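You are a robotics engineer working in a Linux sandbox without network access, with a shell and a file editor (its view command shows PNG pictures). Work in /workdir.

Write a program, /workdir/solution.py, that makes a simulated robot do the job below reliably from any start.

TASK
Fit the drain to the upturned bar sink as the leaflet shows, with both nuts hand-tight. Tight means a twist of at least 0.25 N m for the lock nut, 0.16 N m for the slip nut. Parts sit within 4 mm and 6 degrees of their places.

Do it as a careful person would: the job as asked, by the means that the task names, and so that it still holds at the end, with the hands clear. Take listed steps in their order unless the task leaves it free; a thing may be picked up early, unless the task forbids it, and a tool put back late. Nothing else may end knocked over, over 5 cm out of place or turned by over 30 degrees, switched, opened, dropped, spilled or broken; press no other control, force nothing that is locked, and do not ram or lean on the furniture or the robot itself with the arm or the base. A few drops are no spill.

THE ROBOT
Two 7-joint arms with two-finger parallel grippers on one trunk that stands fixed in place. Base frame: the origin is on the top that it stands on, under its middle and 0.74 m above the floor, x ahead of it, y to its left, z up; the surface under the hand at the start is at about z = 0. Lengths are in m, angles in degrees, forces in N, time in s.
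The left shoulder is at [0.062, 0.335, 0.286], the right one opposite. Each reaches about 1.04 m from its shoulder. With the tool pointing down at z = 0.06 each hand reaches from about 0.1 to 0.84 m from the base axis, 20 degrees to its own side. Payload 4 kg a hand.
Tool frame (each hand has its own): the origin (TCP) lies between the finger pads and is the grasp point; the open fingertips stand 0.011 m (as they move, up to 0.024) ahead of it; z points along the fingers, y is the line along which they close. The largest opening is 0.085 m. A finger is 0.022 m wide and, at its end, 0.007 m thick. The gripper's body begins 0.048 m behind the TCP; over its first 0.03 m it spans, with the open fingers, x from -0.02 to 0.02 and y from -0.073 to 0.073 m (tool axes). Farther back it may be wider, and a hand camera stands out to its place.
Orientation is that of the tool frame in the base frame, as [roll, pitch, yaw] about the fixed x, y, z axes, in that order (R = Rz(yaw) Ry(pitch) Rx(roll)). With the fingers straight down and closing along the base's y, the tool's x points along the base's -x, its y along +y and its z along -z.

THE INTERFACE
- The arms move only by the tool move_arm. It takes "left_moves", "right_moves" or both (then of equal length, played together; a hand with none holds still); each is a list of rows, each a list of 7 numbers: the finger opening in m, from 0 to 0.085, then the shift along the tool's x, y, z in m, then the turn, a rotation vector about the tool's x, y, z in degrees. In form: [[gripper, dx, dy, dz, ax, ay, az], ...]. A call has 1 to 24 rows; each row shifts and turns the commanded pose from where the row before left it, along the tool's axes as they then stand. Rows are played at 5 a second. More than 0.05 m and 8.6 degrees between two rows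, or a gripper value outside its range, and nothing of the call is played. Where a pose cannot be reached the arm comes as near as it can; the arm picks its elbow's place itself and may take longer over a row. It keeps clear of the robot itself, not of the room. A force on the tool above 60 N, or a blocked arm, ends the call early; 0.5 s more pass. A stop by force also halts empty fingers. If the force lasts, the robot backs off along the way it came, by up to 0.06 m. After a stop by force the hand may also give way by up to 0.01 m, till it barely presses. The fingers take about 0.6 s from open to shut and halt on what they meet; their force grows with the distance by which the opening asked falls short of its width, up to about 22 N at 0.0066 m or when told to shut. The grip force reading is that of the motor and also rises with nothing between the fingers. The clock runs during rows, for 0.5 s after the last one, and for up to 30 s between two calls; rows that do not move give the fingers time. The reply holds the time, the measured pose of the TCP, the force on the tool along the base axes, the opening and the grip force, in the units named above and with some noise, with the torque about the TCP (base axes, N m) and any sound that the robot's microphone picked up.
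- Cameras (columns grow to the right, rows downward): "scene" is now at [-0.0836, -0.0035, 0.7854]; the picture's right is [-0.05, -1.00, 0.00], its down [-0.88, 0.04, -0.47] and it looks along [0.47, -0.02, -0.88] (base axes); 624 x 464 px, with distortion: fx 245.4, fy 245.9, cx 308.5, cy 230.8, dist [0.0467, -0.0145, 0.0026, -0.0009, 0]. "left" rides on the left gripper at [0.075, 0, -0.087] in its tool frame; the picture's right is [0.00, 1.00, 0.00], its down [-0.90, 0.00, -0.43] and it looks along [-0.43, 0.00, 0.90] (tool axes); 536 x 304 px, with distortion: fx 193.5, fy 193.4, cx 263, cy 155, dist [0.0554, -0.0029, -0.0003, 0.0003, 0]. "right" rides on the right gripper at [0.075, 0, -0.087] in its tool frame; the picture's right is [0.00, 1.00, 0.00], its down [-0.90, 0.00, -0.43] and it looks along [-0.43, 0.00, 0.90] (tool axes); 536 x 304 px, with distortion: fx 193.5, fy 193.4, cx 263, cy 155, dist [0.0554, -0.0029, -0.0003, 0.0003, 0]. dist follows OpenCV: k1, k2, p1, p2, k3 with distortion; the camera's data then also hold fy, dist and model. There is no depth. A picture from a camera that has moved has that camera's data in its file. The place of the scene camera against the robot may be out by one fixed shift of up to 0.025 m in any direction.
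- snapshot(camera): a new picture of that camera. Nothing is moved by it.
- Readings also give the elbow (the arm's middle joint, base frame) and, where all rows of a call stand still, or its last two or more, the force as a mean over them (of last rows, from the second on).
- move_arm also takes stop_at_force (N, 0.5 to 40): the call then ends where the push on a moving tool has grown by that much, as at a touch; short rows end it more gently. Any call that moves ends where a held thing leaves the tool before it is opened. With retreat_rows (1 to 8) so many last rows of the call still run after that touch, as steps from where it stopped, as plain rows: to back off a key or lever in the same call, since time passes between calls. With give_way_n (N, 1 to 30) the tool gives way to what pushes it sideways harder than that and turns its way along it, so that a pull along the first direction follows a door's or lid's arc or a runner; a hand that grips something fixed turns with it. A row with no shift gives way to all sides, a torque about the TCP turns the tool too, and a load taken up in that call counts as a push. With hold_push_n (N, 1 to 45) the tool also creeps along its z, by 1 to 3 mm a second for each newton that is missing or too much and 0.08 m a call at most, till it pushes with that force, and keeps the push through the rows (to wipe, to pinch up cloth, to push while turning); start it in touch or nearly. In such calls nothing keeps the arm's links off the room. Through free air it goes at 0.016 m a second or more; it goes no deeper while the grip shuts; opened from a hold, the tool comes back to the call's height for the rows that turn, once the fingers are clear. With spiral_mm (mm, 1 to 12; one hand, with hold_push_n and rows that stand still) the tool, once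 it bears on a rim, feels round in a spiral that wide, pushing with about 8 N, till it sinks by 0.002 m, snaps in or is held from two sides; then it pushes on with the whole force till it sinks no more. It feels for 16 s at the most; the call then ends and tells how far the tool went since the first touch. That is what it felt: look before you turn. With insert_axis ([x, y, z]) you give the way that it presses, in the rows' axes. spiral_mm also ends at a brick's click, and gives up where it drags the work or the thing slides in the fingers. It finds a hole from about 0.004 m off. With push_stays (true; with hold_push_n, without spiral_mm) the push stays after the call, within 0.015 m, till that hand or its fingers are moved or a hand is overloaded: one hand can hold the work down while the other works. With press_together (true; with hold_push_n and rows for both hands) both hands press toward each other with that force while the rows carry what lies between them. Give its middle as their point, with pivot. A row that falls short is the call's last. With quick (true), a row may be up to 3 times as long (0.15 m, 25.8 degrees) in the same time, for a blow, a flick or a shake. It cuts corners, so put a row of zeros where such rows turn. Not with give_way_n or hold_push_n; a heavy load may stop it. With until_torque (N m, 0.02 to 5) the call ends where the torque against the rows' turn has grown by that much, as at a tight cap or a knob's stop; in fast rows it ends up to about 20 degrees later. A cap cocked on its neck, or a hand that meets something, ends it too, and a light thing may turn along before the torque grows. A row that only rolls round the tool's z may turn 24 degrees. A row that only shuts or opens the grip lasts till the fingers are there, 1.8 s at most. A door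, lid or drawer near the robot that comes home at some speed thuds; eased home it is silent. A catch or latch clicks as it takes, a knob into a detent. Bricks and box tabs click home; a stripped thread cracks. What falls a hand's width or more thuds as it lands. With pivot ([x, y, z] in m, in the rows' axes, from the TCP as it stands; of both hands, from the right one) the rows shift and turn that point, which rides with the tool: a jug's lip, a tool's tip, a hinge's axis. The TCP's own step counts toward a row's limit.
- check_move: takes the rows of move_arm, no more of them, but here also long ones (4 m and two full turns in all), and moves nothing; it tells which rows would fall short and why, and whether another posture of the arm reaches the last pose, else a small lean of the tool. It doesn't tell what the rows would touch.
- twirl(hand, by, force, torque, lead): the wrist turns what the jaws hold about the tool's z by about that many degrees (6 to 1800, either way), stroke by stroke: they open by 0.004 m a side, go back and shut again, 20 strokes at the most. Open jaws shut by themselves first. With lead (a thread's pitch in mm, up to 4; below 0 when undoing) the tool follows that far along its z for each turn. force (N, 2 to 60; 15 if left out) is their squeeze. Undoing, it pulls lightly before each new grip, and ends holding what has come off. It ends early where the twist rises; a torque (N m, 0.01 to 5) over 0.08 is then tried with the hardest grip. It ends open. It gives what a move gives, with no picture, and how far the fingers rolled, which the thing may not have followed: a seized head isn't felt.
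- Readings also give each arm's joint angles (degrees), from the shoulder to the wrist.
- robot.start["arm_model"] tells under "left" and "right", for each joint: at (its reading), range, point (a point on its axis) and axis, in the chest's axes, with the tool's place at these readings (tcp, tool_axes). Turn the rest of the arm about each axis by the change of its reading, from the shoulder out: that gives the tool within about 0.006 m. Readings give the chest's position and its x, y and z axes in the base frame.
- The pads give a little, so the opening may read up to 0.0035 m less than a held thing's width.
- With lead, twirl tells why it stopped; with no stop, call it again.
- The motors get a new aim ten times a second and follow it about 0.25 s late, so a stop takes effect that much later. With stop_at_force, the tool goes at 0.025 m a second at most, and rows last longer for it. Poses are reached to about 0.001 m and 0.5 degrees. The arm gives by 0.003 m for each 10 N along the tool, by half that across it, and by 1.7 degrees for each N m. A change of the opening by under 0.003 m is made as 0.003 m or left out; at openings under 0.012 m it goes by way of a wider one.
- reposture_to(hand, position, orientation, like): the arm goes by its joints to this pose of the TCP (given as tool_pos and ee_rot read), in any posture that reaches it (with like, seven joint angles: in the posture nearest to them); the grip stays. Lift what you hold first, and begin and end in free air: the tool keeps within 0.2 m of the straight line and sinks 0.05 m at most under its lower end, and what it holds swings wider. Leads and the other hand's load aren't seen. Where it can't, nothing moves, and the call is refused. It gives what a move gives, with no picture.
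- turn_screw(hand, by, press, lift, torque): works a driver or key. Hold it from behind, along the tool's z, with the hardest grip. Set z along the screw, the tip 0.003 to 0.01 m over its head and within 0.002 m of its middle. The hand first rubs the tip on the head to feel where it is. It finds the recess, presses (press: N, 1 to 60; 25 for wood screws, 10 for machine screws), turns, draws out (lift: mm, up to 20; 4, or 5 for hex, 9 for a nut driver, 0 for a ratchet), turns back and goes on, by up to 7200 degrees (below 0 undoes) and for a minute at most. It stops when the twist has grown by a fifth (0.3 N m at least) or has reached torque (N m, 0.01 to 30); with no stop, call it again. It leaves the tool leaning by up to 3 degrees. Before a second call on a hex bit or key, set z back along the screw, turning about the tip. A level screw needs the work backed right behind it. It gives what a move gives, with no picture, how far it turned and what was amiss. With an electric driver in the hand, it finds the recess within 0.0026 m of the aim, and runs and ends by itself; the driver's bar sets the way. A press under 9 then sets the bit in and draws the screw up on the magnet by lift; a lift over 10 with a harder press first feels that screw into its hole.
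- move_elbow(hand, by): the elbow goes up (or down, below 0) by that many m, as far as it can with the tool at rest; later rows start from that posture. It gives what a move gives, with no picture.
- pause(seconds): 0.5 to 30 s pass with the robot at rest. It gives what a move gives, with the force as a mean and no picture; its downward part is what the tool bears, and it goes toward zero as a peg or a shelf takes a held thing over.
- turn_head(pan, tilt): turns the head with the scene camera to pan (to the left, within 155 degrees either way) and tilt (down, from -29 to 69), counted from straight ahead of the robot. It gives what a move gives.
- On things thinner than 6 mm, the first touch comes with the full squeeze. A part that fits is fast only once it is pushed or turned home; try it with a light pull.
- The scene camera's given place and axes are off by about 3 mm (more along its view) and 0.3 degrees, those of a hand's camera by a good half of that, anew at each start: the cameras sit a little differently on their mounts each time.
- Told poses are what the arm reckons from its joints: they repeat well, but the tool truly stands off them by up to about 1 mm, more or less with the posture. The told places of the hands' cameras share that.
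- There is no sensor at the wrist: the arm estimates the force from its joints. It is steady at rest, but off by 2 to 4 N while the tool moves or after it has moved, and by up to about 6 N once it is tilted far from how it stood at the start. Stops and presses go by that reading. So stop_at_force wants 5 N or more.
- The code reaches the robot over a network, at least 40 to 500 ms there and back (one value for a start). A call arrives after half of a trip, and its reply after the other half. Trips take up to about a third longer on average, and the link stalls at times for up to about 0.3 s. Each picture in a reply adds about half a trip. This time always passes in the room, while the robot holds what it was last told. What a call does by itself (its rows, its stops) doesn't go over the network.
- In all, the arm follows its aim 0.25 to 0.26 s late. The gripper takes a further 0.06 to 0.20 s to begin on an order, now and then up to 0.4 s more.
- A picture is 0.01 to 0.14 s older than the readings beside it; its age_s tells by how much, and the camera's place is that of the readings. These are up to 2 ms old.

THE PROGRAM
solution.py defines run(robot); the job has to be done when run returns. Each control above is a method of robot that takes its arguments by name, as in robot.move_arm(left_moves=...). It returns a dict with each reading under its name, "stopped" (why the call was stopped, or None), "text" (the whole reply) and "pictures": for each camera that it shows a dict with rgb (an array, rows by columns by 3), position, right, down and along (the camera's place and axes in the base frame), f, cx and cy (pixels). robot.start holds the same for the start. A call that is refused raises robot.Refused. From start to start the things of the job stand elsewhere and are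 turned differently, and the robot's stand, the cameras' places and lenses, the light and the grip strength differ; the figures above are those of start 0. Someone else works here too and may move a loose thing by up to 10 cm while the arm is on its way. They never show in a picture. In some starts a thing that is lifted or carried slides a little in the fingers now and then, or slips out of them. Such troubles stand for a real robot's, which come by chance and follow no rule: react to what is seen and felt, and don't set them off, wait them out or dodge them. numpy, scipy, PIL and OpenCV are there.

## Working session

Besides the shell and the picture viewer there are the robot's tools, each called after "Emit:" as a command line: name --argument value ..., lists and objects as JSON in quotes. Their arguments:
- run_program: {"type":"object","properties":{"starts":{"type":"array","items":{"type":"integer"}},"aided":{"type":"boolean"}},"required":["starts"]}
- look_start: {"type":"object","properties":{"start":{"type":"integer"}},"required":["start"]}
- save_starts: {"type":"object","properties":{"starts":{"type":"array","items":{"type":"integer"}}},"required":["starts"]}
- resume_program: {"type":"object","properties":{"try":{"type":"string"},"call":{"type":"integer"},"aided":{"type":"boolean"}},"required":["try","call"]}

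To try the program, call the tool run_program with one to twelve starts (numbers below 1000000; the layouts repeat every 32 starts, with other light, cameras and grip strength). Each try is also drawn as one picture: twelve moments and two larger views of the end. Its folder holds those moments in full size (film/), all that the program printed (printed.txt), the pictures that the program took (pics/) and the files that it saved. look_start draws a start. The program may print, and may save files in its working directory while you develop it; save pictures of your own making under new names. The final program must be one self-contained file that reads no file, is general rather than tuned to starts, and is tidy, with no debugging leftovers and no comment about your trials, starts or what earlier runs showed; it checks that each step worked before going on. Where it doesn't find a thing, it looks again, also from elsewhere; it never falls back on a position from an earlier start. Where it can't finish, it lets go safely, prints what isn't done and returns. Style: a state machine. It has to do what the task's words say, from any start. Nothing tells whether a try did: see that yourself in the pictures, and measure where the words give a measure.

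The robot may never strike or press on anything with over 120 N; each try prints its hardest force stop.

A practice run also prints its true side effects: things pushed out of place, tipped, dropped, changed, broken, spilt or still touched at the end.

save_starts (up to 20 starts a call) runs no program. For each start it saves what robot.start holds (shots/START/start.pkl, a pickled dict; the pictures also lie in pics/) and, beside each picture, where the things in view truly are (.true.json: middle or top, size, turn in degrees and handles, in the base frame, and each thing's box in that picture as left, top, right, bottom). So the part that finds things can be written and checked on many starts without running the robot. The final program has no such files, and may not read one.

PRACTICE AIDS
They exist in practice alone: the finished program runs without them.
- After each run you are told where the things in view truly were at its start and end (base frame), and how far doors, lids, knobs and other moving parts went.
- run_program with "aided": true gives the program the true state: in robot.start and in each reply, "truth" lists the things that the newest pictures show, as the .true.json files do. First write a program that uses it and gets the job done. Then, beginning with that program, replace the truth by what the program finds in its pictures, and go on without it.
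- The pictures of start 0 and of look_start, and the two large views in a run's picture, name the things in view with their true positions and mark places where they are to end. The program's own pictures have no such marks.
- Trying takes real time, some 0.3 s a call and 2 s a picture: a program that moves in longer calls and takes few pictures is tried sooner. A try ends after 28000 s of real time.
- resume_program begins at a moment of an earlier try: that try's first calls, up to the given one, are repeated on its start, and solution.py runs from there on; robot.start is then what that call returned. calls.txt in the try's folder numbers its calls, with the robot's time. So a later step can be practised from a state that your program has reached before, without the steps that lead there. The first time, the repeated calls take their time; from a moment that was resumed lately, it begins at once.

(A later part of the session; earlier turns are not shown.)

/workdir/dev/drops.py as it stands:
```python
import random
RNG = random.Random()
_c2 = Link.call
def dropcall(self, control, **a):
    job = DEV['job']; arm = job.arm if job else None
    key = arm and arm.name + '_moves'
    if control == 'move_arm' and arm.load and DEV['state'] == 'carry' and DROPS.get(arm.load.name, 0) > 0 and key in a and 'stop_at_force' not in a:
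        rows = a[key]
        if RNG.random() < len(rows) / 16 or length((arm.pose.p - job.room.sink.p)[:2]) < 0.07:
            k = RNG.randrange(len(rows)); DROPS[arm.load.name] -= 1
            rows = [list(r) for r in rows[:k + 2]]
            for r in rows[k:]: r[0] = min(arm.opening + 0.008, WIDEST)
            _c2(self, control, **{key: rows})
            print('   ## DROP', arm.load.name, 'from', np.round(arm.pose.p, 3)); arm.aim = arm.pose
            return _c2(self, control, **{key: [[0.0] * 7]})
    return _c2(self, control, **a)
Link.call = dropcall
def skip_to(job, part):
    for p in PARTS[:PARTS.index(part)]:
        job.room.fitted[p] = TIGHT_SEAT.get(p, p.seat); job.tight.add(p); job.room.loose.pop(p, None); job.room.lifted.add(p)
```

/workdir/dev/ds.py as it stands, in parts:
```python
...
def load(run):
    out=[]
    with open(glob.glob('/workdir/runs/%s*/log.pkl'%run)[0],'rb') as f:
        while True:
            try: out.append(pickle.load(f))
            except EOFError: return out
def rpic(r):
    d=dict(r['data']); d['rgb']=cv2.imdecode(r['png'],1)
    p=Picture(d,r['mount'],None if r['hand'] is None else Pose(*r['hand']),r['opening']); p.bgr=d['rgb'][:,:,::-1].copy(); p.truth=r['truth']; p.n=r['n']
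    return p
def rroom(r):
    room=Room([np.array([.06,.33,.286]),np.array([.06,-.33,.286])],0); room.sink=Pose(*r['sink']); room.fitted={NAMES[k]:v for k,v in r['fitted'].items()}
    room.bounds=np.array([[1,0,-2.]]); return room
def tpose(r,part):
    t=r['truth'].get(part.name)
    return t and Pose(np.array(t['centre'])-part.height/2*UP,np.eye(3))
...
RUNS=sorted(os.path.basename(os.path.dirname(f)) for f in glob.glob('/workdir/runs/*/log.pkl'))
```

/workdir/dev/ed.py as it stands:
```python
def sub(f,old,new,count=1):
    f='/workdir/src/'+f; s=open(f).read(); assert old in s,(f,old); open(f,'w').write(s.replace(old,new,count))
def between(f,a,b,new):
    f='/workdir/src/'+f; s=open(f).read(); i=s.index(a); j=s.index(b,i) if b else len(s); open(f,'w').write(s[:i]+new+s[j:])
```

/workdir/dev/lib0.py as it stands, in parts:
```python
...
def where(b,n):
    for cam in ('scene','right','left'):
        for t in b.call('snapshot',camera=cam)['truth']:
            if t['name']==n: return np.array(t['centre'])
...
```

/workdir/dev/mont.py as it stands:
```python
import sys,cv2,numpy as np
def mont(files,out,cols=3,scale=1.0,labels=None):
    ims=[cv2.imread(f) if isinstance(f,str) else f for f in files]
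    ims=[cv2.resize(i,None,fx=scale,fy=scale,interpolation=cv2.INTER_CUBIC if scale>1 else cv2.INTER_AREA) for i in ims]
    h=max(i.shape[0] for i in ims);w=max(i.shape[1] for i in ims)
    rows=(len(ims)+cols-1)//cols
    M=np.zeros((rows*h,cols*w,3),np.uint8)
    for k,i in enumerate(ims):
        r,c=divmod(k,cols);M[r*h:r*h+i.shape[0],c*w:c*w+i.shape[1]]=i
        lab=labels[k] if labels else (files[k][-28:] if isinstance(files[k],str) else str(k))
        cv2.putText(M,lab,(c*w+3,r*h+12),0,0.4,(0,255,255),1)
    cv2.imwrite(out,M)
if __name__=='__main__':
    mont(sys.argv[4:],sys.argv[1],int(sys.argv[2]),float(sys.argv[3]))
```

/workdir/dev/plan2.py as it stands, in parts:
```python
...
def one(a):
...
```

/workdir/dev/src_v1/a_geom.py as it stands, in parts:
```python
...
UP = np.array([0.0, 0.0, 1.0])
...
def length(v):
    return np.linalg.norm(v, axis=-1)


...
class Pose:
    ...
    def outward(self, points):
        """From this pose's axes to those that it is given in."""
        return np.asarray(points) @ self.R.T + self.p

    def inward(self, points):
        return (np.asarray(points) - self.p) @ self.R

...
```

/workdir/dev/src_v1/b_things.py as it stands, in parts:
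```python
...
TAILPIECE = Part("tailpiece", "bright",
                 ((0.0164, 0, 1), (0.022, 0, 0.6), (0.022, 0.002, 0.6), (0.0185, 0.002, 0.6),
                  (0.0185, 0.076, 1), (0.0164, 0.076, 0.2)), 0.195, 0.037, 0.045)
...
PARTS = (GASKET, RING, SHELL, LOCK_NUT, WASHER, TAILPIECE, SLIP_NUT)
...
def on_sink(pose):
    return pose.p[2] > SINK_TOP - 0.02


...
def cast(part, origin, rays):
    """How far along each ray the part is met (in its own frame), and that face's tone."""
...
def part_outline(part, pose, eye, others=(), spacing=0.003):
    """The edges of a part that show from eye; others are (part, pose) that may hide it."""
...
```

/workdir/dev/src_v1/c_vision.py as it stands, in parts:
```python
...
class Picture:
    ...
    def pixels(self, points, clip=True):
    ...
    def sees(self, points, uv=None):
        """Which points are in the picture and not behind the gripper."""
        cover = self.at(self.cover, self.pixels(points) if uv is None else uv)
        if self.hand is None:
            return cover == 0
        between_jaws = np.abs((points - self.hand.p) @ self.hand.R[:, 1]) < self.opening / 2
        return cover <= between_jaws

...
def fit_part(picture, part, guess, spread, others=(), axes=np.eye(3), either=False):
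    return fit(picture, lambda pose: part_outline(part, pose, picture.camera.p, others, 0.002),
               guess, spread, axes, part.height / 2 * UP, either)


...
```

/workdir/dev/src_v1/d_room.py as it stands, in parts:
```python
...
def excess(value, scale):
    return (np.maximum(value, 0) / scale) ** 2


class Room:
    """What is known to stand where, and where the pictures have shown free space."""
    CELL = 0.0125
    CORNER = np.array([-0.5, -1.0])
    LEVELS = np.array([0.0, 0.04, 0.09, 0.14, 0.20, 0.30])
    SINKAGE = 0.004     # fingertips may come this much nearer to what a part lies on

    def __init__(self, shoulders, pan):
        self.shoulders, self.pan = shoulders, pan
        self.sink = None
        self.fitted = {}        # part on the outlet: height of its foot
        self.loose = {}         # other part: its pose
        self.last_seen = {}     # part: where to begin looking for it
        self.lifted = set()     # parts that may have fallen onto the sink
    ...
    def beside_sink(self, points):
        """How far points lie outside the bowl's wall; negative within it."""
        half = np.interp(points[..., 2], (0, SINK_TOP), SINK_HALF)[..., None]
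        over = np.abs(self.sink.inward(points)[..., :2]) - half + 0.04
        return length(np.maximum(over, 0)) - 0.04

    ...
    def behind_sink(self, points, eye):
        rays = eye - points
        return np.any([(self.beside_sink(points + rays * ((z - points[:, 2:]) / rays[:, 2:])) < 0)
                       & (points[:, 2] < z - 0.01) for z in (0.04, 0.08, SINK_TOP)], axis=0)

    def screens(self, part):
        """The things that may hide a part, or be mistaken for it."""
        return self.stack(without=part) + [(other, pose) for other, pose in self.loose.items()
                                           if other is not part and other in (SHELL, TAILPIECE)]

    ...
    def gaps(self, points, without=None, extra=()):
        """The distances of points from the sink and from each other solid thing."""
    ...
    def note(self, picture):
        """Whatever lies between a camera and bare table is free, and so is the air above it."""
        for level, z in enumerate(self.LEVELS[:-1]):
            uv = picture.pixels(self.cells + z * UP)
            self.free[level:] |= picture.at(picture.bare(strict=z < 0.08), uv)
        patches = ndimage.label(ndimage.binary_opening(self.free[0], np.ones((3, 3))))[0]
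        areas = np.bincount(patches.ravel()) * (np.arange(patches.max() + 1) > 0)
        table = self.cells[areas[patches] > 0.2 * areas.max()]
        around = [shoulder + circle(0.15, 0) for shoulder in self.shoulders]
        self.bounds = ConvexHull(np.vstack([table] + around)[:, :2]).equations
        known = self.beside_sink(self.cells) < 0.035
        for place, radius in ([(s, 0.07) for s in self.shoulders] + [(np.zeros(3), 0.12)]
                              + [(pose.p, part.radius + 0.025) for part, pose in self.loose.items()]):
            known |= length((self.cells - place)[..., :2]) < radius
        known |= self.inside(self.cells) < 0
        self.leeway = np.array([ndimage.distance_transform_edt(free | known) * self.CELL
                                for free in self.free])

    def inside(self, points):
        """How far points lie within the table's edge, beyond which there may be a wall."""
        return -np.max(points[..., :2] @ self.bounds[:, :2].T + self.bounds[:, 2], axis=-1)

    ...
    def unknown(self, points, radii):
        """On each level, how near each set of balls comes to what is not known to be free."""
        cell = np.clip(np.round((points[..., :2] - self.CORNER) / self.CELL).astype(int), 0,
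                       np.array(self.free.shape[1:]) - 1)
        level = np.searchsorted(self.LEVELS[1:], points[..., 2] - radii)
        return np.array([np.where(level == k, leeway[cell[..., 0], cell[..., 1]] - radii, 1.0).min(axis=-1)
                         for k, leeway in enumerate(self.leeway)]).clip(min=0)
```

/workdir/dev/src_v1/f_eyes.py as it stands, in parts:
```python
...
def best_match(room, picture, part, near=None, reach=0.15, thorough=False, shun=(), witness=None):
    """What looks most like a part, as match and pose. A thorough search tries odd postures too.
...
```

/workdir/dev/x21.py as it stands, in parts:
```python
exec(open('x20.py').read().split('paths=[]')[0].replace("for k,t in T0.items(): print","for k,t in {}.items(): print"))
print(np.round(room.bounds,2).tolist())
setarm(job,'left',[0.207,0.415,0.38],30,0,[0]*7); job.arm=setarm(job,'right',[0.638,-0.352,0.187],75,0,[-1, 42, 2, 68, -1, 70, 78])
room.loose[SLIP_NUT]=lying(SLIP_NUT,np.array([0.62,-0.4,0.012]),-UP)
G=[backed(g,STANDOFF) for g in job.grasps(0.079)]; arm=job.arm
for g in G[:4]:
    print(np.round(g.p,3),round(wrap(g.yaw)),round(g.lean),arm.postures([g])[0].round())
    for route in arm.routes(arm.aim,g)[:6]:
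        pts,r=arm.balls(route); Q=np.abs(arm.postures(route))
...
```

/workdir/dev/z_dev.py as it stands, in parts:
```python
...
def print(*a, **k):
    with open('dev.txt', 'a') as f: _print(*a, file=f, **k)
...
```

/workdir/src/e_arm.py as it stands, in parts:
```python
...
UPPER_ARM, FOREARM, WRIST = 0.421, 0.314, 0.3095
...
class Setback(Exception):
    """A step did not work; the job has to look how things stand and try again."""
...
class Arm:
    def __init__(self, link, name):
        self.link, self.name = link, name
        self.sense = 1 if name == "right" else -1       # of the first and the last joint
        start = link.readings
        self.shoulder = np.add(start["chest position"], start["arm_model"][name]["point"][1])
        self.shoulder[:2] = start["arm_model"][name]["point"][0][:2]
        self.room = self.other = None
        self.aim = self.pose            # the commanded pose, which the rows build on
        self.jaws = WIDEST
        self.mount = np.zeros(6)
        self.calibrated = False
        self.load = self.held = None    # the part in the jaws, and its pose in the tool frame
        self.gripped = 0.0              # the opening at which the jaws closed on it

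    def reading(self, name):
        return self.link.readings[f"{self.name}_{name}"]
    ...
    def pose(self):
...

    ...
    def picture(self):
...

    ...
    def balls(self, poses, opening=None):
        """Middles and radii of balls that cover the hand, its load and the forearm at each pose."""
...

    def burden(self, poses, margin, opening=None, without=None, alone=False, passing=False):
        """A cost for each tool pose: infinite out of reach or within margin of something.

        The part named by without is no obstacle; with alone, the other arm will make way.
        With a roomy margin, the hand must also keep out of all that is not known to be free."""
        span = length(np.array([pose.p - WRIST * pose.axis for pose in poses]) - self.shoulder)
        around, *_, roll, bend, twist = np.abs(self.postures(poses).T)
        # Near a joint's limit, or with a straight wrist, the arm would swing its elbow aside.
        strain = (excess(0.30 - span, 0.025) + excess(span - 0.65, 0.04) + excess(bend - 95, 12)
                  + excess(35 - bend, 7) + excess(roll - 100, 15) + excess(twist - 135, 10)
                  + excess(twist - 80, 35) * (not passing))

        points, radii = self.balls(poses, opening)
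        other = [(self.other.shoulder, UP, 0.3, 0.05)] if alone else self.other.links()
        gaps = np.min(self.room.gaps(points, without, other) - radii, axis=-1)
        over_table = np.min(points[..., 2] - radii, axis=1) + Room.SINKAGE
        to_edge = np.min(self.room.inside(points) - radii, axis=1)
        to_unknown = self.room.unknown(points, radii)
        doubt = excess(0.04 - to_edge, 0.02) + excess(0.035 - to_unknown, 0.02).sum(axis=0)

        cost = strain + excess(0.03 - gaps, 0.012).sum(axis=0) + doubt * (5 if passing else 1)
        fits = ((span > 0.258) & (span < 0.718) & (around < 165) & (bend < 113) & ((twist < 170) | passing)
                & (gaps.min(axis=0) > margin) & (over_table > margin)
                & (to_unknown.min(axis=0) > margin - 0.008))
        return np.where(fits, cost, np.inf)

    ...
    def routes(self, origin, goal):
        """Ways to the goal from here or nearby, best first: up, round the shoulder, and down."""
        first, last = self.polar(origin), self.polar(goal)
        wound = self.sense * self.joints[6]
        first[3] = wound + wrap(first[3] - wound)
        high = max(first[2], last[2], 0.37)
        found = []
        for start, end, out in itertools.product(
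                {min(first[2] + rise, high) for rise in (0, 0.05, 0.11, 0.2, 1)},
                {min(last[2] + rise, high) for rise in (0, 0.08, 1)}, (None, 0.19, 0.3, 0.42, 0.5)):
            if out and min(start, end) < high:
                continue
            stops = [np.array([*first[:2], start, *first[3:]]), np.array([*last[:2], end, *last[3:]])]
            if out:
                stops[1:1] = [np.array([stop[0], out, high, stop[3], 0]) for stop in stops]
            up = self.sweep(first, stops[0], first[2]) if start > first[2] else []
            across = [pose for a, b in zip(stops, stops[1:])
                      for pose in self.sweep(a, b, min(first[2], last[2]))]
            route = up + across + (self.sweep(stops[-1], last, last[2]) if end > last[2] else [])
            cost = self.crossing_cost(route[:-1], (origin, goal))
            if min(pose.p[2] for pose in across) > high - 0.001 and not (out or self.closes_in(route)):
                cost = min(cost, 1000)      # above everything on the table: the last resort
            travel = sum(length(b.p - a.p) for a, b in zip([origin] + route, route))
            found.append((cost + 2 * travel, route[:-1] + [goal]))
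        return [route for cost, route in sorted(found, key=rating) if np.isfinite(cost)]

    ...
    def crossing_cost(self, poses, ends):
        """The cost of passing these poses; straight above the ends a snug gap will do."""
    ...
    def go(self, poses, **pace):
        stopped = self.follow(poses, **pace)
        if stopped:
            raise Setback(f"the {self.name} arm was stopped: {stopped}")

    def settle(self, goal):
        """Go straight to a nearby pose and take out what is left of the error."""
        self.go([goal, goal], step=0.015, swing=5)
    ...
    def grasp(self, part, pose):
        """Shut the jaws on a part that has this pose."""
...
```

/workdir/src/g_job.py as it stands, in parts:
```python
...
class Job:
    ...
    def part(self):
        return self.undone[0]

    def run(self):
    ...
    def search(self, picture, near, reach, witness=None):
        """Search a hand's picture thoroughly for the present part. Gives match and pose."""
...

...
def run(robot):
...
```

```bash
cd /workdir/dev; cat > e.py <<'E'
from ed import *
F='e_arm.py'
sub(F,'''        self.gripped = 0.0              # the opening at which the jaws closed on it
''','''        self.gripped = 0.0              # the opening at which the jaws closed on it
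        self.mishaps = []               # poses at which the arm was stopped, or was making for then
''')
sub(F,'''    def burden(self, poses, margin''','''    def overshoots(self, poses):
        """Whether a path takes the hand to the table's edge, and farther out than at its ends."""
        points, radii = self.balls(poses)
        within = np.min((self.room.inside(points) - radii)[:, :-2], axis=1)
        return within.min() < min(within[0], within[-1], 0.015) - 0.01

    def burden(self, poses, margin''')
sub(F,'''        With a roomy margin, the hand must also keep out of all that is not known to be free."""
        span = length(np.array([pose.p - WRIST * pose.axis for pose in poses]) - self.shoulder)
''','''        The arm must also keep out of all that is not known to be free, except low down at a grasp."""
        ends = np.array([pose.outward([0 * UP, -WRIST * UP]) for pose in poses])
        span = length(ends[:, 1] - self.shoulder)
''')
sub(F,'''        cost = strain + excess(0.03 - gaps, 0.012).sum(axis=0) + doubt * (5 if passing else 1)
''','''        cost = strain + excess(0.03 - gaps, 0.012).sum(axis=0) + doubt * (5 if passing else 1)
        for mishap in self.mishaps:
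            cost += 20 * np.all(length(ends - mishap.outward([0 * UP, -WRIST * UP])) < 0.08, axis=1)
''')
sub(F,'''            cost = self.crossing_cost(route[:-1], (origin, goal))
''','''            if self.overshoots([origin] + route):
                continue
            cost = self.crossing_cost(route[:-1], (origin, goal))
''')
sub(F,'''        if stopped:
            raise Setback(f"the {self.name} arm was stopped: {stopped}")

    def settle''','''        if stopped:
            self.mishaps += [self.pose, poses[-1]]
            raise Setback(f"the {self.name} arm was stopped: {stopped}")

    def settle''')
F='d_room.py'
sub(F,'''        self.leeway = np.array([ndimage.distance_transform_edt(free | known) * self.CELL
                                for free in self.free])
''','''        unknown = ~(self.free | known)
        for level in range(self.LOW_LEVELS, len(unknown)):      # a tall thing hides more than a speck
            unknown[level] = patches(unknown[level]) > 8
        self.leeway = np.array([ndimage.distance_transform_edt(~cells) * self.CELL for cells in unknown])
''')
sub(F,'''        patches = ndimage.label(ndimage.binary_opening(self.free[0], np.ones((3, 3))))[0]
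        areas = np.bincount(patches.ravel()) * (np.arange(patches.max() + 1) > 0)
        table = self.cells[areas[patches] > 0.2 * areas.max()]
''','''        areas = patches(ndimage.binary_opening(self.free[0], np.ones((3, 3))))
        table = self.cells[areas > 0.2 * areas.max()]
''')
sub(F,'''class Room:''','''def patches(cells):
    """For each cell that is set, the number of cells in its patch."""
    labels = ndimage.label(cells, np.ones((3, 3)))[0]
    return np.bincount(labels.ravel())[labels] * cells


class Room:''')
sub(F,'''    SINKAGE = 0.004 ''','''    LOW_LEVELS = 2      # on these, shadows and the seal rest leave many cells unknown
    SINKAGE = 0.004 ''')
sub(F,'''        return np.array([np.where(level == k, leeway[cell[..., 0], cell[..., 1]] - radii, 1.0).min(axis=-1)
                         for k, leeway in enumerate(self.leeway)]).clip(min=0)
''','''        gaps = np.array([np.where(level == k, leeway[cell[..., 0], cell[..., 1]] - radii, 1.0).min(axis=-1)
                         for k, leeway in enumerate(self.leeway)])
        return np.vstack([gaps[:self.LOW_LEVELS].clip(min=0), gaps[self.LOW_LEVELS:]])
''')
E
python3 e.py; python3 x21.py | tail -22; python3 x20.py | tail -10; cp /tmp/plan2.pkl /tmp/plan2_old.pkl;  export OMP_NUM_THREADS=1 OPENBLAS_NUM_THREADS=1; time python3 plan2.py 45 1
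```

```text
[[0.15, 0.99, -0.48], [-1.0, -0.0, -0.09], [-1.0, -0.05, -0.11], [-0.0, -1.0, -0.98], [0.18, -0.98, -0.99], [-0.38, 0.92, -0.42], [1.0, -0.0, -0.83], [1.0, 0.04, -0.81], [0.76, 0.65, -0.65], [0.95, 0.32, -0.74], [-0.32, -0.95, -0.91], [-0.71, -0.71, -0.66], [-0.89, -0.45, -0.43], [-0.83, -0.55, -0.52], [0.89, -0.45, -1.02], [0.86, -0.51, -1.03], [0.45, -0.89, -1.08], [0.71, -0.71, -1.1], [-0.95, 0.32, -0.19], [-0.82, 0.57, -0.29]]
[ 0.6   -0.475  0.071] 75 60 [-41.  68.   0.  65. -51.  86. 139.]
   n 11 top 0.18 cost 0.0 edge 0.094 q5 51 q6 69..90 q7 138
   n 13 top 0.24 cost 0.0 edge 0.094 q5 51 q6 74..90 q7 138
   n 14 top 0.30 cost 0.0 edge 0.094 q5 51 q6 76..90 q7 138
   n 8 top 0.17 cost 0.9 edge 0.094 q5 51 q6 66..86 q7 138
   n 16 top 0.37 cost 0.3 edge 0.094 q5 54 q6 73..107 q7 138
   n 10 top 0.24 cost 0.9 edge 0.094 q5 51 q6 70..86 q7 138
[ 0.64  -0.325  0.071] -105 60 [  22.   80.    0.   34.   46.  106. -131.]
[ 0.62  -0.322  0.071] -90 60 [  26.   69.    0.   64.   51.   87. -139.]
   n 39 top 0.37 cost 0.9 edge 0.108 q5 54 q6 76..108 q7 138
   n 47 top 0.37 cost 0.8 edge 0.087 q5 54 q6 76..108 q7 138
   n 35 top 0.37 cost 1.4 edge 0.108 q5 54 q6 76..108 q7 138
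   n 54 top 0.37 cost 162.1 edge -0.024 q5 54 q6 76..108 q7 138
[ 0.603 -0.465  0.083] 75 50 [-37.  61.   0.  70. -47.  78. 135.]
   n 8 top 0.17 cost 0.0 edge 0.099 q5 46 q6 65..77 q7 134
   n 10 top 0.18 cost 0.0 edge 0.099 q5 46 q6 69..83 q7 134
   n 10 top 0.24 cost 0.0 edge 0.099 q5 46 q6 69..78 q7 134
   n 12 top 0.24 cost 0.0 edge 0.099 q5 46 q6 74..83 q7 134
   n 11 top 0.30 cost 0.0 edge 0.099 q5 46 q6 72..88 q7 134
   n 13 top 0.30 cost 0.0 edge 0.099 q5 46 q6 76..88 q7 134
right [0.28  0.237 0.035] 15 50 wrist [0.051 0.176 0.234] [  91.   58.    0.   94.   79.   49. -142.] cost 3.7 [0.053 0.038 0.098 0.075 1.   ] edge 0.091
right [0.281 0.235 0.035] 30 50 wrist [0.076 0.117 0.234] [  88.   55.    0.  106.  105.   42. -155.] cost 9.0 [0.045 0.035 0.108 0.1   1.   ] edge 0.112
right [0.293 0.23  0.035] 105 50 wrist [0.354 0.001 0.234] [  48.   54.    0.  107. -107.   42.  156.] cost 9.6 [0.04  0.028 0.098 0.073 1.   ] edge 0.177
right [0.293 0.228 0.033] 105 60 wrist [ 0.363 -0.031  0.188] [  45.   60.    0.  109. -113.   55.  168.] cost 18.1 [0.05  0.035 0.051 1.    0.075] edge 0.180
right [0.286 0.239 0.037] 15 30 wrist [0.137 0.199 0.305] [  82.   52.    0.   88.   48.   38. -105.] cost 0.5 [0.08  0.062 0.106 0.113 0.112] edge 0.142
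right [ 0.617 -0.412  0.033] 75 60 wrist [ 0.547 -0.671  0.188] [-35.  70.   0.  71. -56.  79. 142.] cost 3.7 [0.073 0.035 0.053 1.    0.146] edge 0.148
right [ 0.623 -0.388  0.033] -105 60 wrist [ 0.693 -0.129  0.188] [  18.   78.    0.   49.   47.   94. -137.] cost 3.0 [0.088 0.165 0.083 1.    0.065] edge 0.071
right [ 0.62  -0.387  0.033] -90 60 wrist [ 0.62  -0.119  0.188] [  21.   70.    0.   70.   56.   79. -142.] cost 3.7 [0.076 0.157 0.034 1.    0.05 ] edge 0.129
right [ 0.617 -0.41   0.035] 75 50 wrist [ 0.556 -0.639  0.234] [-32.  64.   0.  75. -51.  70. 138.] cost 2.9 [0.073 0.09  0.07  0.062 1.   ] edge 0.145
right [ 0.623 -0.39   0.035] -105 50 wrist [ 0.684 -0.161  0.234] [  15.   71.    0.   57.   42.   85. -136.] cost 2.6 [0.088 0.168 0.168 0.12  0.101] edge 0.081
slip nut up            60 q7>150: 3 >165: 0  q5>120: 0  bend<20: 2 {'ok side': 56, 'ok': 4}
slip nut down          60 q7>150: 16 >165: 7  q5>120: 3  bend<20: 1 {'aside tilt': 60}
tailpiece washer down  60 q7>150: 20 >165: 5  q5>120: 0  bend<20: 0 {'aside tilt': 60}
tailpiece side         60 q7>150: 3 >165: 3  q5>120: 0  bend<20: 1 {'aside up': 46, 'aside tilt': 13, 'FAIL grasps': 1}
lock shell down        60 q7>150: 6 >165: 1  q5>120: 2  bend<20: 0 {'aside tilt': 57, 'FAIL grasps': 3}
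lock shell side        60 q7>150: 1 >165: 0  q5>120: 2  bend<20: 1 {'aside tilt': 55, 'FAIL stuck': 1, 'FAIL grasps': 4}
lock nut up            60 q7>150: 0 >165: 0  q5>120: 0  bend<20: 0 {'ok': 60}
rubber gasket up       11 q7>150: 0 >165: 0  q5>120: 0  bend<20: 0 {'ok': 11}
friction ring up       5 q7>150: 0 >165: 0  q5>120: 0  bend<20: 0 {'ok': 4, 'FAIL grasps': 1}
real	2m46.379s
user	5m21.784s
sys	0m1.004s
```

```bash
cd /workdir/dev; cat > x22.py <<'E'
from plan2 import *
import plan2
R=pickle.load(open('/tmp/plan2.pkl','rb')); bad=[r for r in R if 'FAIL' in r[1]]
t2=plan2.trial2; unk=Room.unknown
def t3(job,part,pose):
    place=pose.outward(part.height/2*UP)
    if not any(length((r[6]-place)[:2])<0.03 and r[0].startswith(part.name) and r[5]==RUN for r in bad): return 'skip'
    j=lambda: copy.deepcopy(job,{id(p):p for p in PARTS})
    a=t2(j(),part,pose)
    Room.unknown=lambda s,p,r: unk(s,p,r).clip(min=0); b=t2(j(),part,pose); Room.unknown=unk
    print(RUN,part.name,np.round(place,3),np.round(pose.axis,1),'beside %.3f'%job.room.beside_sink(place),'gap %.3f'%job.room.gaps(place[None]).min(),a,'| soft unknown:',b); return a
plan2.trial2=t3
for RUN in sorted({r[5] for r in bad}): one((RUN,45,1))
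E
python3 x22.py
```

```text
091_start78 lock shell [ 0.185 -0.333  0.036] [ 0.7  0.4 -0.6] beside 0.199 gap 0.077 FAIL stuck | soft unknown: FAIL stuck
091_start78 lock shell [ 0.201 -0.317  0.036] [ 0.8 -0.  -0.6] beside 0.178 gap 0.094 aside tilt | soft unknown: aside tilt
091_start79 lock shell [ 0.193 -0.384  0.021] [-0. -0. -1.] beside 0.134 gap 0.096 aside tilt | soft unknown: aside tilt
091_start79 lock shell [ 0.23  -0.358  0.036] [ 0.8 -0.2 -0.6] beside 0.105 gap 0.105 FAIL grasps | soft unknown: FAIL grasps
091_start79 lock shell [ 0.213 -0.396  0.036] [-0.8  0.1 -0.6] beside 0.144 gap 0.119 aside tilt | soft unknown: aside tilt
091_start79 lock shell [ 0.222 -0.358  0.021] [-0. -0. -1.] beside 0.104 gap 0.104 aside tilt | soft unknown: aside tilt
091_start79 lock shell [ 0.185 -0.385  0.036] [-0.8 -0.1 -0.6] beside 0.137 gap 0.089 aside tilt | soft unknown: aside tilt
091_start79 lock shell [ 0.192 -0.41   0.036] [ 0.8  0.2 -0.6] beside 0.160 gap 0.106 FAIL grasps | soft unknown: FAIL grasps
091_start80 lock shell [ 0.19  -0.314  0.036] [ 0.3 -0.8 -0.6] beside 0.115 gap 0.083 FAIL grasps | soft unknown: FAIL grasps
091_start80 lock shell [ 0.191 -0.313  0.036] [ 0.8  0.2 -0.6] beside 0.114 gap 0.084 FAIL grasps | soft unknown: FAIL grasps
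091_start80 lock shell [ 0.21  -0.328  0.021] [-0. -0. -1.] beside 0.125 gap 0.102 aside tilt | soft unknown: aside tilt
091_start83 friction ring [0.159 0.162 0.001] [0. 0. 1.] beside 0.119 gap 0.119 ok | soft unknown: ok
091_start83 friction ring [0.18  0.155 0.001] [0. 0. 1.] beside 0.099 gap 0.099 FAIL grasps | soft unknown: ok
091_start84 lock shell [0.046 0.163 0.021] [-0. -0. -1.] beside 0.101 gap 0.101 FAIL grasps | soft unknown: FAIL grasps
091_start84 lock shell [0.045 0.158 0.036] [-0.5 -0.6 -0.6] beside 0.103 gap 0.103 aside tilt | soft unknown: aside tilt
091_start84 lock shell [0.017 0.173 0.021] [-0. -0. -1.] beside 0.131 gap 0.115 FAIL grasps | soft unknown: aside tilt
091_start84 lock shell [0.008 0.187 0.036] [ 0.7 -0.4 -0.6] beside 0.144 gap 0.104 aside tilt | soft unknown: aside tilt
091_start84 lock shell [0.049 0.177 0.021] [-0. -0. -1.] beside 0.101 gap 0.101 FAIL grasps | soft unknown: FAIL way in
091_start84 lock shell [0.039 0.179 0.036] [-0.1 -0.8 -0.6] beside 0.111 gap 0.104 aside tilt | soft unknown: aside tilt
091_start84 lock shell [0.034 0.161 0.036] [-0.5  0.6 -0.6] beside 0.114 gap 0.112 aside tilt | soft unknown: aside tilt
091_start84 lock shell [0.015 0.185 0.021] [-0. -0. -1.] beside 0.135 gap 0.104 aside tilt | soft unknown: aside tilt
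091_start84 lock shell [0.056 0.187 0.036] [ 0.8  0.3 -0.6] beside 0.097 gap 0.095 aside tilt | soft unknown: aside tilt
091_start88 tailpiece [0.1   0.043 0.022] [ 0.1 -1.  -0. ] beside 0.207 gap 0.057 FAIL grasps | soft unknown: FAIL grasps
```

```bash
cd /workdir/dev; cat > x23.py <<'E'
from ds import *
def stats(room,picture,pose):
    part=TAILPIECE; points, eye = pose.outward(part.cloud), picture.camera.p
    shows = picture.sees(points) & ~room.behind_sink(points, eye)
    for other, at in room.screens(part): shows &= cast(other, at.inward(eye), (points - eye) @ at.R)[0] > 1
    face = shows & (cast(part, pose.inward(eye), (points - eye) @ pose.R)[1] > 0.5)
    c=picture.at(picture.colour, picture.pixels(points[face]))[:,2]
    return np.round([c.mean(),np.median(c),np.mean(c<0.6)],2)
def one(run):
    out=[]
    for r in load(run):
        t=r['truth'].get('tailpiece')
        if r['hand'] is None or r['part']!='tailpiece' or r['load'] or r['sink'] is None or r['state'] not in('find','check','pick') or not r['truth']: continue
        if t and abs(t['tilt'])<10 and t['centre'][2]>0.2: continue
        if t and abs(t['tilt'])<10 and r['state']=='pick': continue
        p=rpic(r); room=rroom(r); room.fitted.pop(TAILPIECE,None); room.lifted.add(TAILPIECE)
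        if t and abs(t['tilt'])>30:
            m,pose=best_match(room,p,TAILPIECE,np.array(t['centre']),0.05,True)
            if m>0.6: out.append(('true' if length(pose.outward(0.038*UP)-t['centre'])<0.015 else 'off',run,r['n'],round(m,2),round(pose.p[2],3),stats(room,p,pose)))
        if p.sees(room.sink.p[None])[0] and not (t and length((t['centre']-room.sink.p)[:2])<0.2):
            m,pose=best_match(room,p,TAILPIECE,room.sink.p,0.15,True)
            if m>0.55: out.append(('ghost',run,r['n'],round(m,2),round(pose.p[2],3),stats(room,p,pose)))
    return out
if __name__=='__main__':
    from multiprocessing import Pool
    runs=[r for r in RUNS if '040'<=r[:3]<='092' and re.search(r'tailpiece (slipped|is not in)',open('/workdir/runs/%s/dev.txt'%r).read())]
    print(len(runs))
    with Pool(2) as P: R=sum(P.map(one,runs,1),[])
    for r in R:
        if r[0]!='true': print(*r)
    A=np.array([r[5] for r in R if r[0]=='true']); print(len(A),np.percentile(A,[0,5,50,95,100],axis=0))
E
export OMP_NUM_THREADS=1 OPENBLAS_NUM_THREADS=1; time timeout 560 python3 x23.py
```

```text
10
ghost 042_start29 133 0.68 0.146 [1.06 0.67 0.14]
ghost 042_start29 217 0.75 0.147 [1.   0.64 0.29]
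ghost 043_start2 386 0.71 0.148 [1.17 1.24 0.04]
ghost 046_start28 266 0.66 0.147 [0.9  0.62 0.3 ]
ghost 046_start28 345 0.67 0.188 [0.87 0.63 0.38]
ghost 046_start28 354 0.7 0.148 [0.87 0.63 0.33]
ghost 046_start28 358 0.75 0.145 [0.92 0.64 0.22]
ghost 046_start28 368 0.67 0.147 [0.91 0.65 0.24]
ghost 049_start48 258 0.7 0.146 [1.19 1.25 0.03]
ghost 049_start48 328 0.72 0.183 [0.96 0.64 0.38]
ghost 049_start48 332 0.66 0.147 [1.22 1.52 0.31]
ghost 049_start48 361 0.63 0.149 [0.87 0.63 0.44]
ghost 049_start48 365 0.77 0.144 [1.04 0.63 0.43]
ghost 049_start48 369 0.69 0.217 [1.2  1.19 0.2 ]
ghost 049_start48 373 0.72 0.15 [1.13 1.3  0.06]
ghost 049_start48 377 0.72 0.145 [1.   0.6  0.49]
ghost 049_start48 381 0.82 0.149 [0.98 0.64 0.26]
off 049_start48 480 0.63 0.017 [1.49 1.34 0.11]
off 049_start48 567 0.69 0.019 [1.48 1.52 0.14]
off 049_start48 571 0.63 0.018 [1.38 1.22 0.14]
off 049_start48 743 0.75 0.022 [1.82 1.99 0.02]
off 049_start48 768 0.79 0.02 [1.41 1.45 0.15]
off 049_start48 773 0.63 0.02 [1.18 1.09 0.12]
off 049_start48 820 0.73 0.024 [1.82 2.   0.01]
ghost 053_start50 252 0.69 0.149 [1.02 1.09 0.12]
ghost 053_start50 362 0.77 0.079 [1.84 1.9  0.  ]
ghost 053_start50 422 0.76 0.146 [0.87 0.59 0.52]
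ghost 053_start55 293 0.72 0.204 [0.95 0.98 0.19]
off 053_start55 463 0.85 0.026 [1.54 1.62 0.01]
ghost 053_start55 463 0.73 0.148 [0.96 0.71 0.26]
ghost 053_start55 467 0.66 0.21 [1.14 1.08 0.14]
ghost 053_start55 486 0.67 0.146 [0.88 0.58 0.52]
off 053_start55 605 0.81 0.022 [1.36 1.37 0.  ]
ghost 053_start55 605 0.73 0.204 [0.97 0.95 0.17]
off 053_start55 632 0.83 0.022 [1.54 1.65 0.01]
ghost 053_start55 632 0.63 0.207 [1.4  1.58 0.03]
off 053_start55 970 0.76 0.031 [1.04 1.16 0.17]
ghost 053_start58 261 0.7 0.189 [1.13 1.21 0.02]
ghost 053_start58 408 0.7 0.149 [1.02 0.68 0.23]
ghost 053_start58 412 0.75 0.204 [1.34 1.25 0.03]
ghost 053_start58 422 0.67 0.207 [1.42 1.62 0.03]
ghost 053_start58 441 0.71 0.206 [1.41 1.53 0.03]
ghost 053_start58 451 0.7 0.148 [1.01 0.62 0.41]
ghost 053_start58 461 0.65 0.149 [1.06 0.95 0.43]
ghost 053_start58 480 0.68 0.21 [1.4  1.52 0.05]
ghost 053_start58 499 0.67 0.149 [0.95 0.71 0.44]
ghost 053_start58 509 0.73 0.201 [1.26 1.19 0.09]
ghost 053_start58 519 0.74 0.203 [1.06 1.02 0.18]
ghost 053_start58 529 0.71 0.148 [1.01 0.63 0.42]
ghost 053_start58 539 0.7 0.149 [1.01 0.74 0.42]
ghost 053_start61 245 0.61 0.036 [1.32 1.53 0.17]
ghost 053_start61 330 0.76 0.203 [1.55 1.65 0.03]
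ghost 053_start61 334 0.65 0.168 [1.18 1.42 0.22]
ghost 053_start61 369 0.71 0.147 [1.03 0.64 0.26]
ghost 053_start61 373 0.74 0.145 [1.03 0.63 0.29]
ghost 053_start61 377 0.76 0.151 [0.99 0.61 0.45]
ghost 053_start61 389 0.73 0.145 [1.02 0.6  0.46]
ghost 053_start61 394 0.82 0.149 [1.   0.64 0.27]
ghost 085_start76 254 0.67 0.146 [1.05 0.67 0.17]
ghost 085_start76 536 0.73 0.145 [0.92 0.64 0.2 ]
ghost 085_start76 540 0.62 0.149 [0.87 0.6  0.48]
ghost 085_start76 682 0.72 0.154 [0.97 0.63 0.37]
ghost 091_start83 269 0.71 0.148 [1.03 0.63 0.34]
ghost 091_start83 389 0.71 0.171 [1.1  1.1  0.01]
133 [[1.23  1.28  0.   ]
 [1.296 1.366 0.   ]
 [1.54  1.67  0.01 ]
 [1.892 2.054 0.082]
 [2.03  2.14  0.21 ]]
real	4m45.115s
user	9m22.338s
sys	0m1.606s
```

```bash
cd /workdir/dev; cat > x24.py <<'E'
exec(open('x23.py').read().split('def one')[0])
def one(run):
    out=[]
    for r in load(run):
        t=r['truth'].get('tailpiece')
        if not t or r['sink'] is None or r['load'] or abs(t['tilt'])>3 or r['part'] not in('tailpiece','rubber gasket') or (r['part']!='tailpiece' and r['hand'] is not None): continue
        p=rpic(r); room=rroom(r); room.fitted.pop(TAILPIECE,None); pose=tpose(r,TAILPIECE)
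        if p.sees(pose.outward(TAILPIECE.cloud)).mean()<0.9: continue
        m,pose=fit_part(p,TAILPIECE,pose,(0.01,0.01,0,0,0,0),room.screens(TAILPIECE),either=on_sink(pose))
        if m>(0.6 if p.hand else 0.4): out.append((('scene' if p.hand is None else 'seated' if on_sink(pose) else 'table'),stats(room,p,pose)))
    return out
if __name__=='__main__':
    from multiprocessing import Pool
    with Pool(2) as P: R=sum(P.map(one,[r for r in RUNS if '040'<=r[:3]<='092'],1),[])
    for k in ('scene','table','seated'):
        A=np.array([r[1] for r in R if r[0]==k]); print(k,len(A),np.nanpercentile(A,[0,2,10,50],axis=0).T.round(2).tolist())
E
export OMP_NUM_THREADS=1 OPENBLAS_NUM_THREADS=1; time timeout 560 python3 x24.py
```

```text
scene 33 [[0.94, 1.14, 1.33, 1.51], [0.91, 1.13, 1.38, 1.52], [0.0, 0.0, 0.0, 0.0]]
table 251 [[0.93, 1.03, 1.13, 1.31], [0.91, 1.01, 1.09, 1.31], [0.0, 0.0, 0.0, 0.0]]
seated 4 [[1.31, 1.32, 1.34, 1.41], [1.3, 1.31, 1.34, 1.42], [0.0, 0.0, 0.0, 0.0]]
real	0m8.728s
user	0m14.361s
sys	0m1.105s
```

```bash
cd /workdir/dev; cat > e.py <<'E'
from ed import *
F='f_eyes.py'
between(F,'''    colour = picture.at(picture.colour, picture.pixels(points[face]))''','''    outline = part_outline(part, pose, eye, (), part.radius / 8)''','''    _, green, blue = picture.at(picture.colour, picture.pixels(points[face])).T
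    if part.tint == "bright" and blue.sum() < 0.72 * green.sum():       # brass, not steel
        return False
    if part is TAILPIECE:       # the dark pads have much the same outline
        return np.sum(blue > (1.15 if on_sink(pose) else 0.85)) > len(blue) / 2
''')
E
python3 e.py; cat > x25.py <<'E'
DROPS = {}
def dev_main(job):
    RNG.seed(int(abs(job.link.readings['right_tool_pos'][0]) * 1e4))
    for part in RNG.sample(PARTS[:4], 1) + RNG.sample(PARTS[4:], 2): DROPS[part.name] = 1
    job.run()
E
cd ..; dev/build.sh dev dev/drops.py dev/x25.py; awk 'length>110' src/*.py
```

```text
2295 solution.py
```

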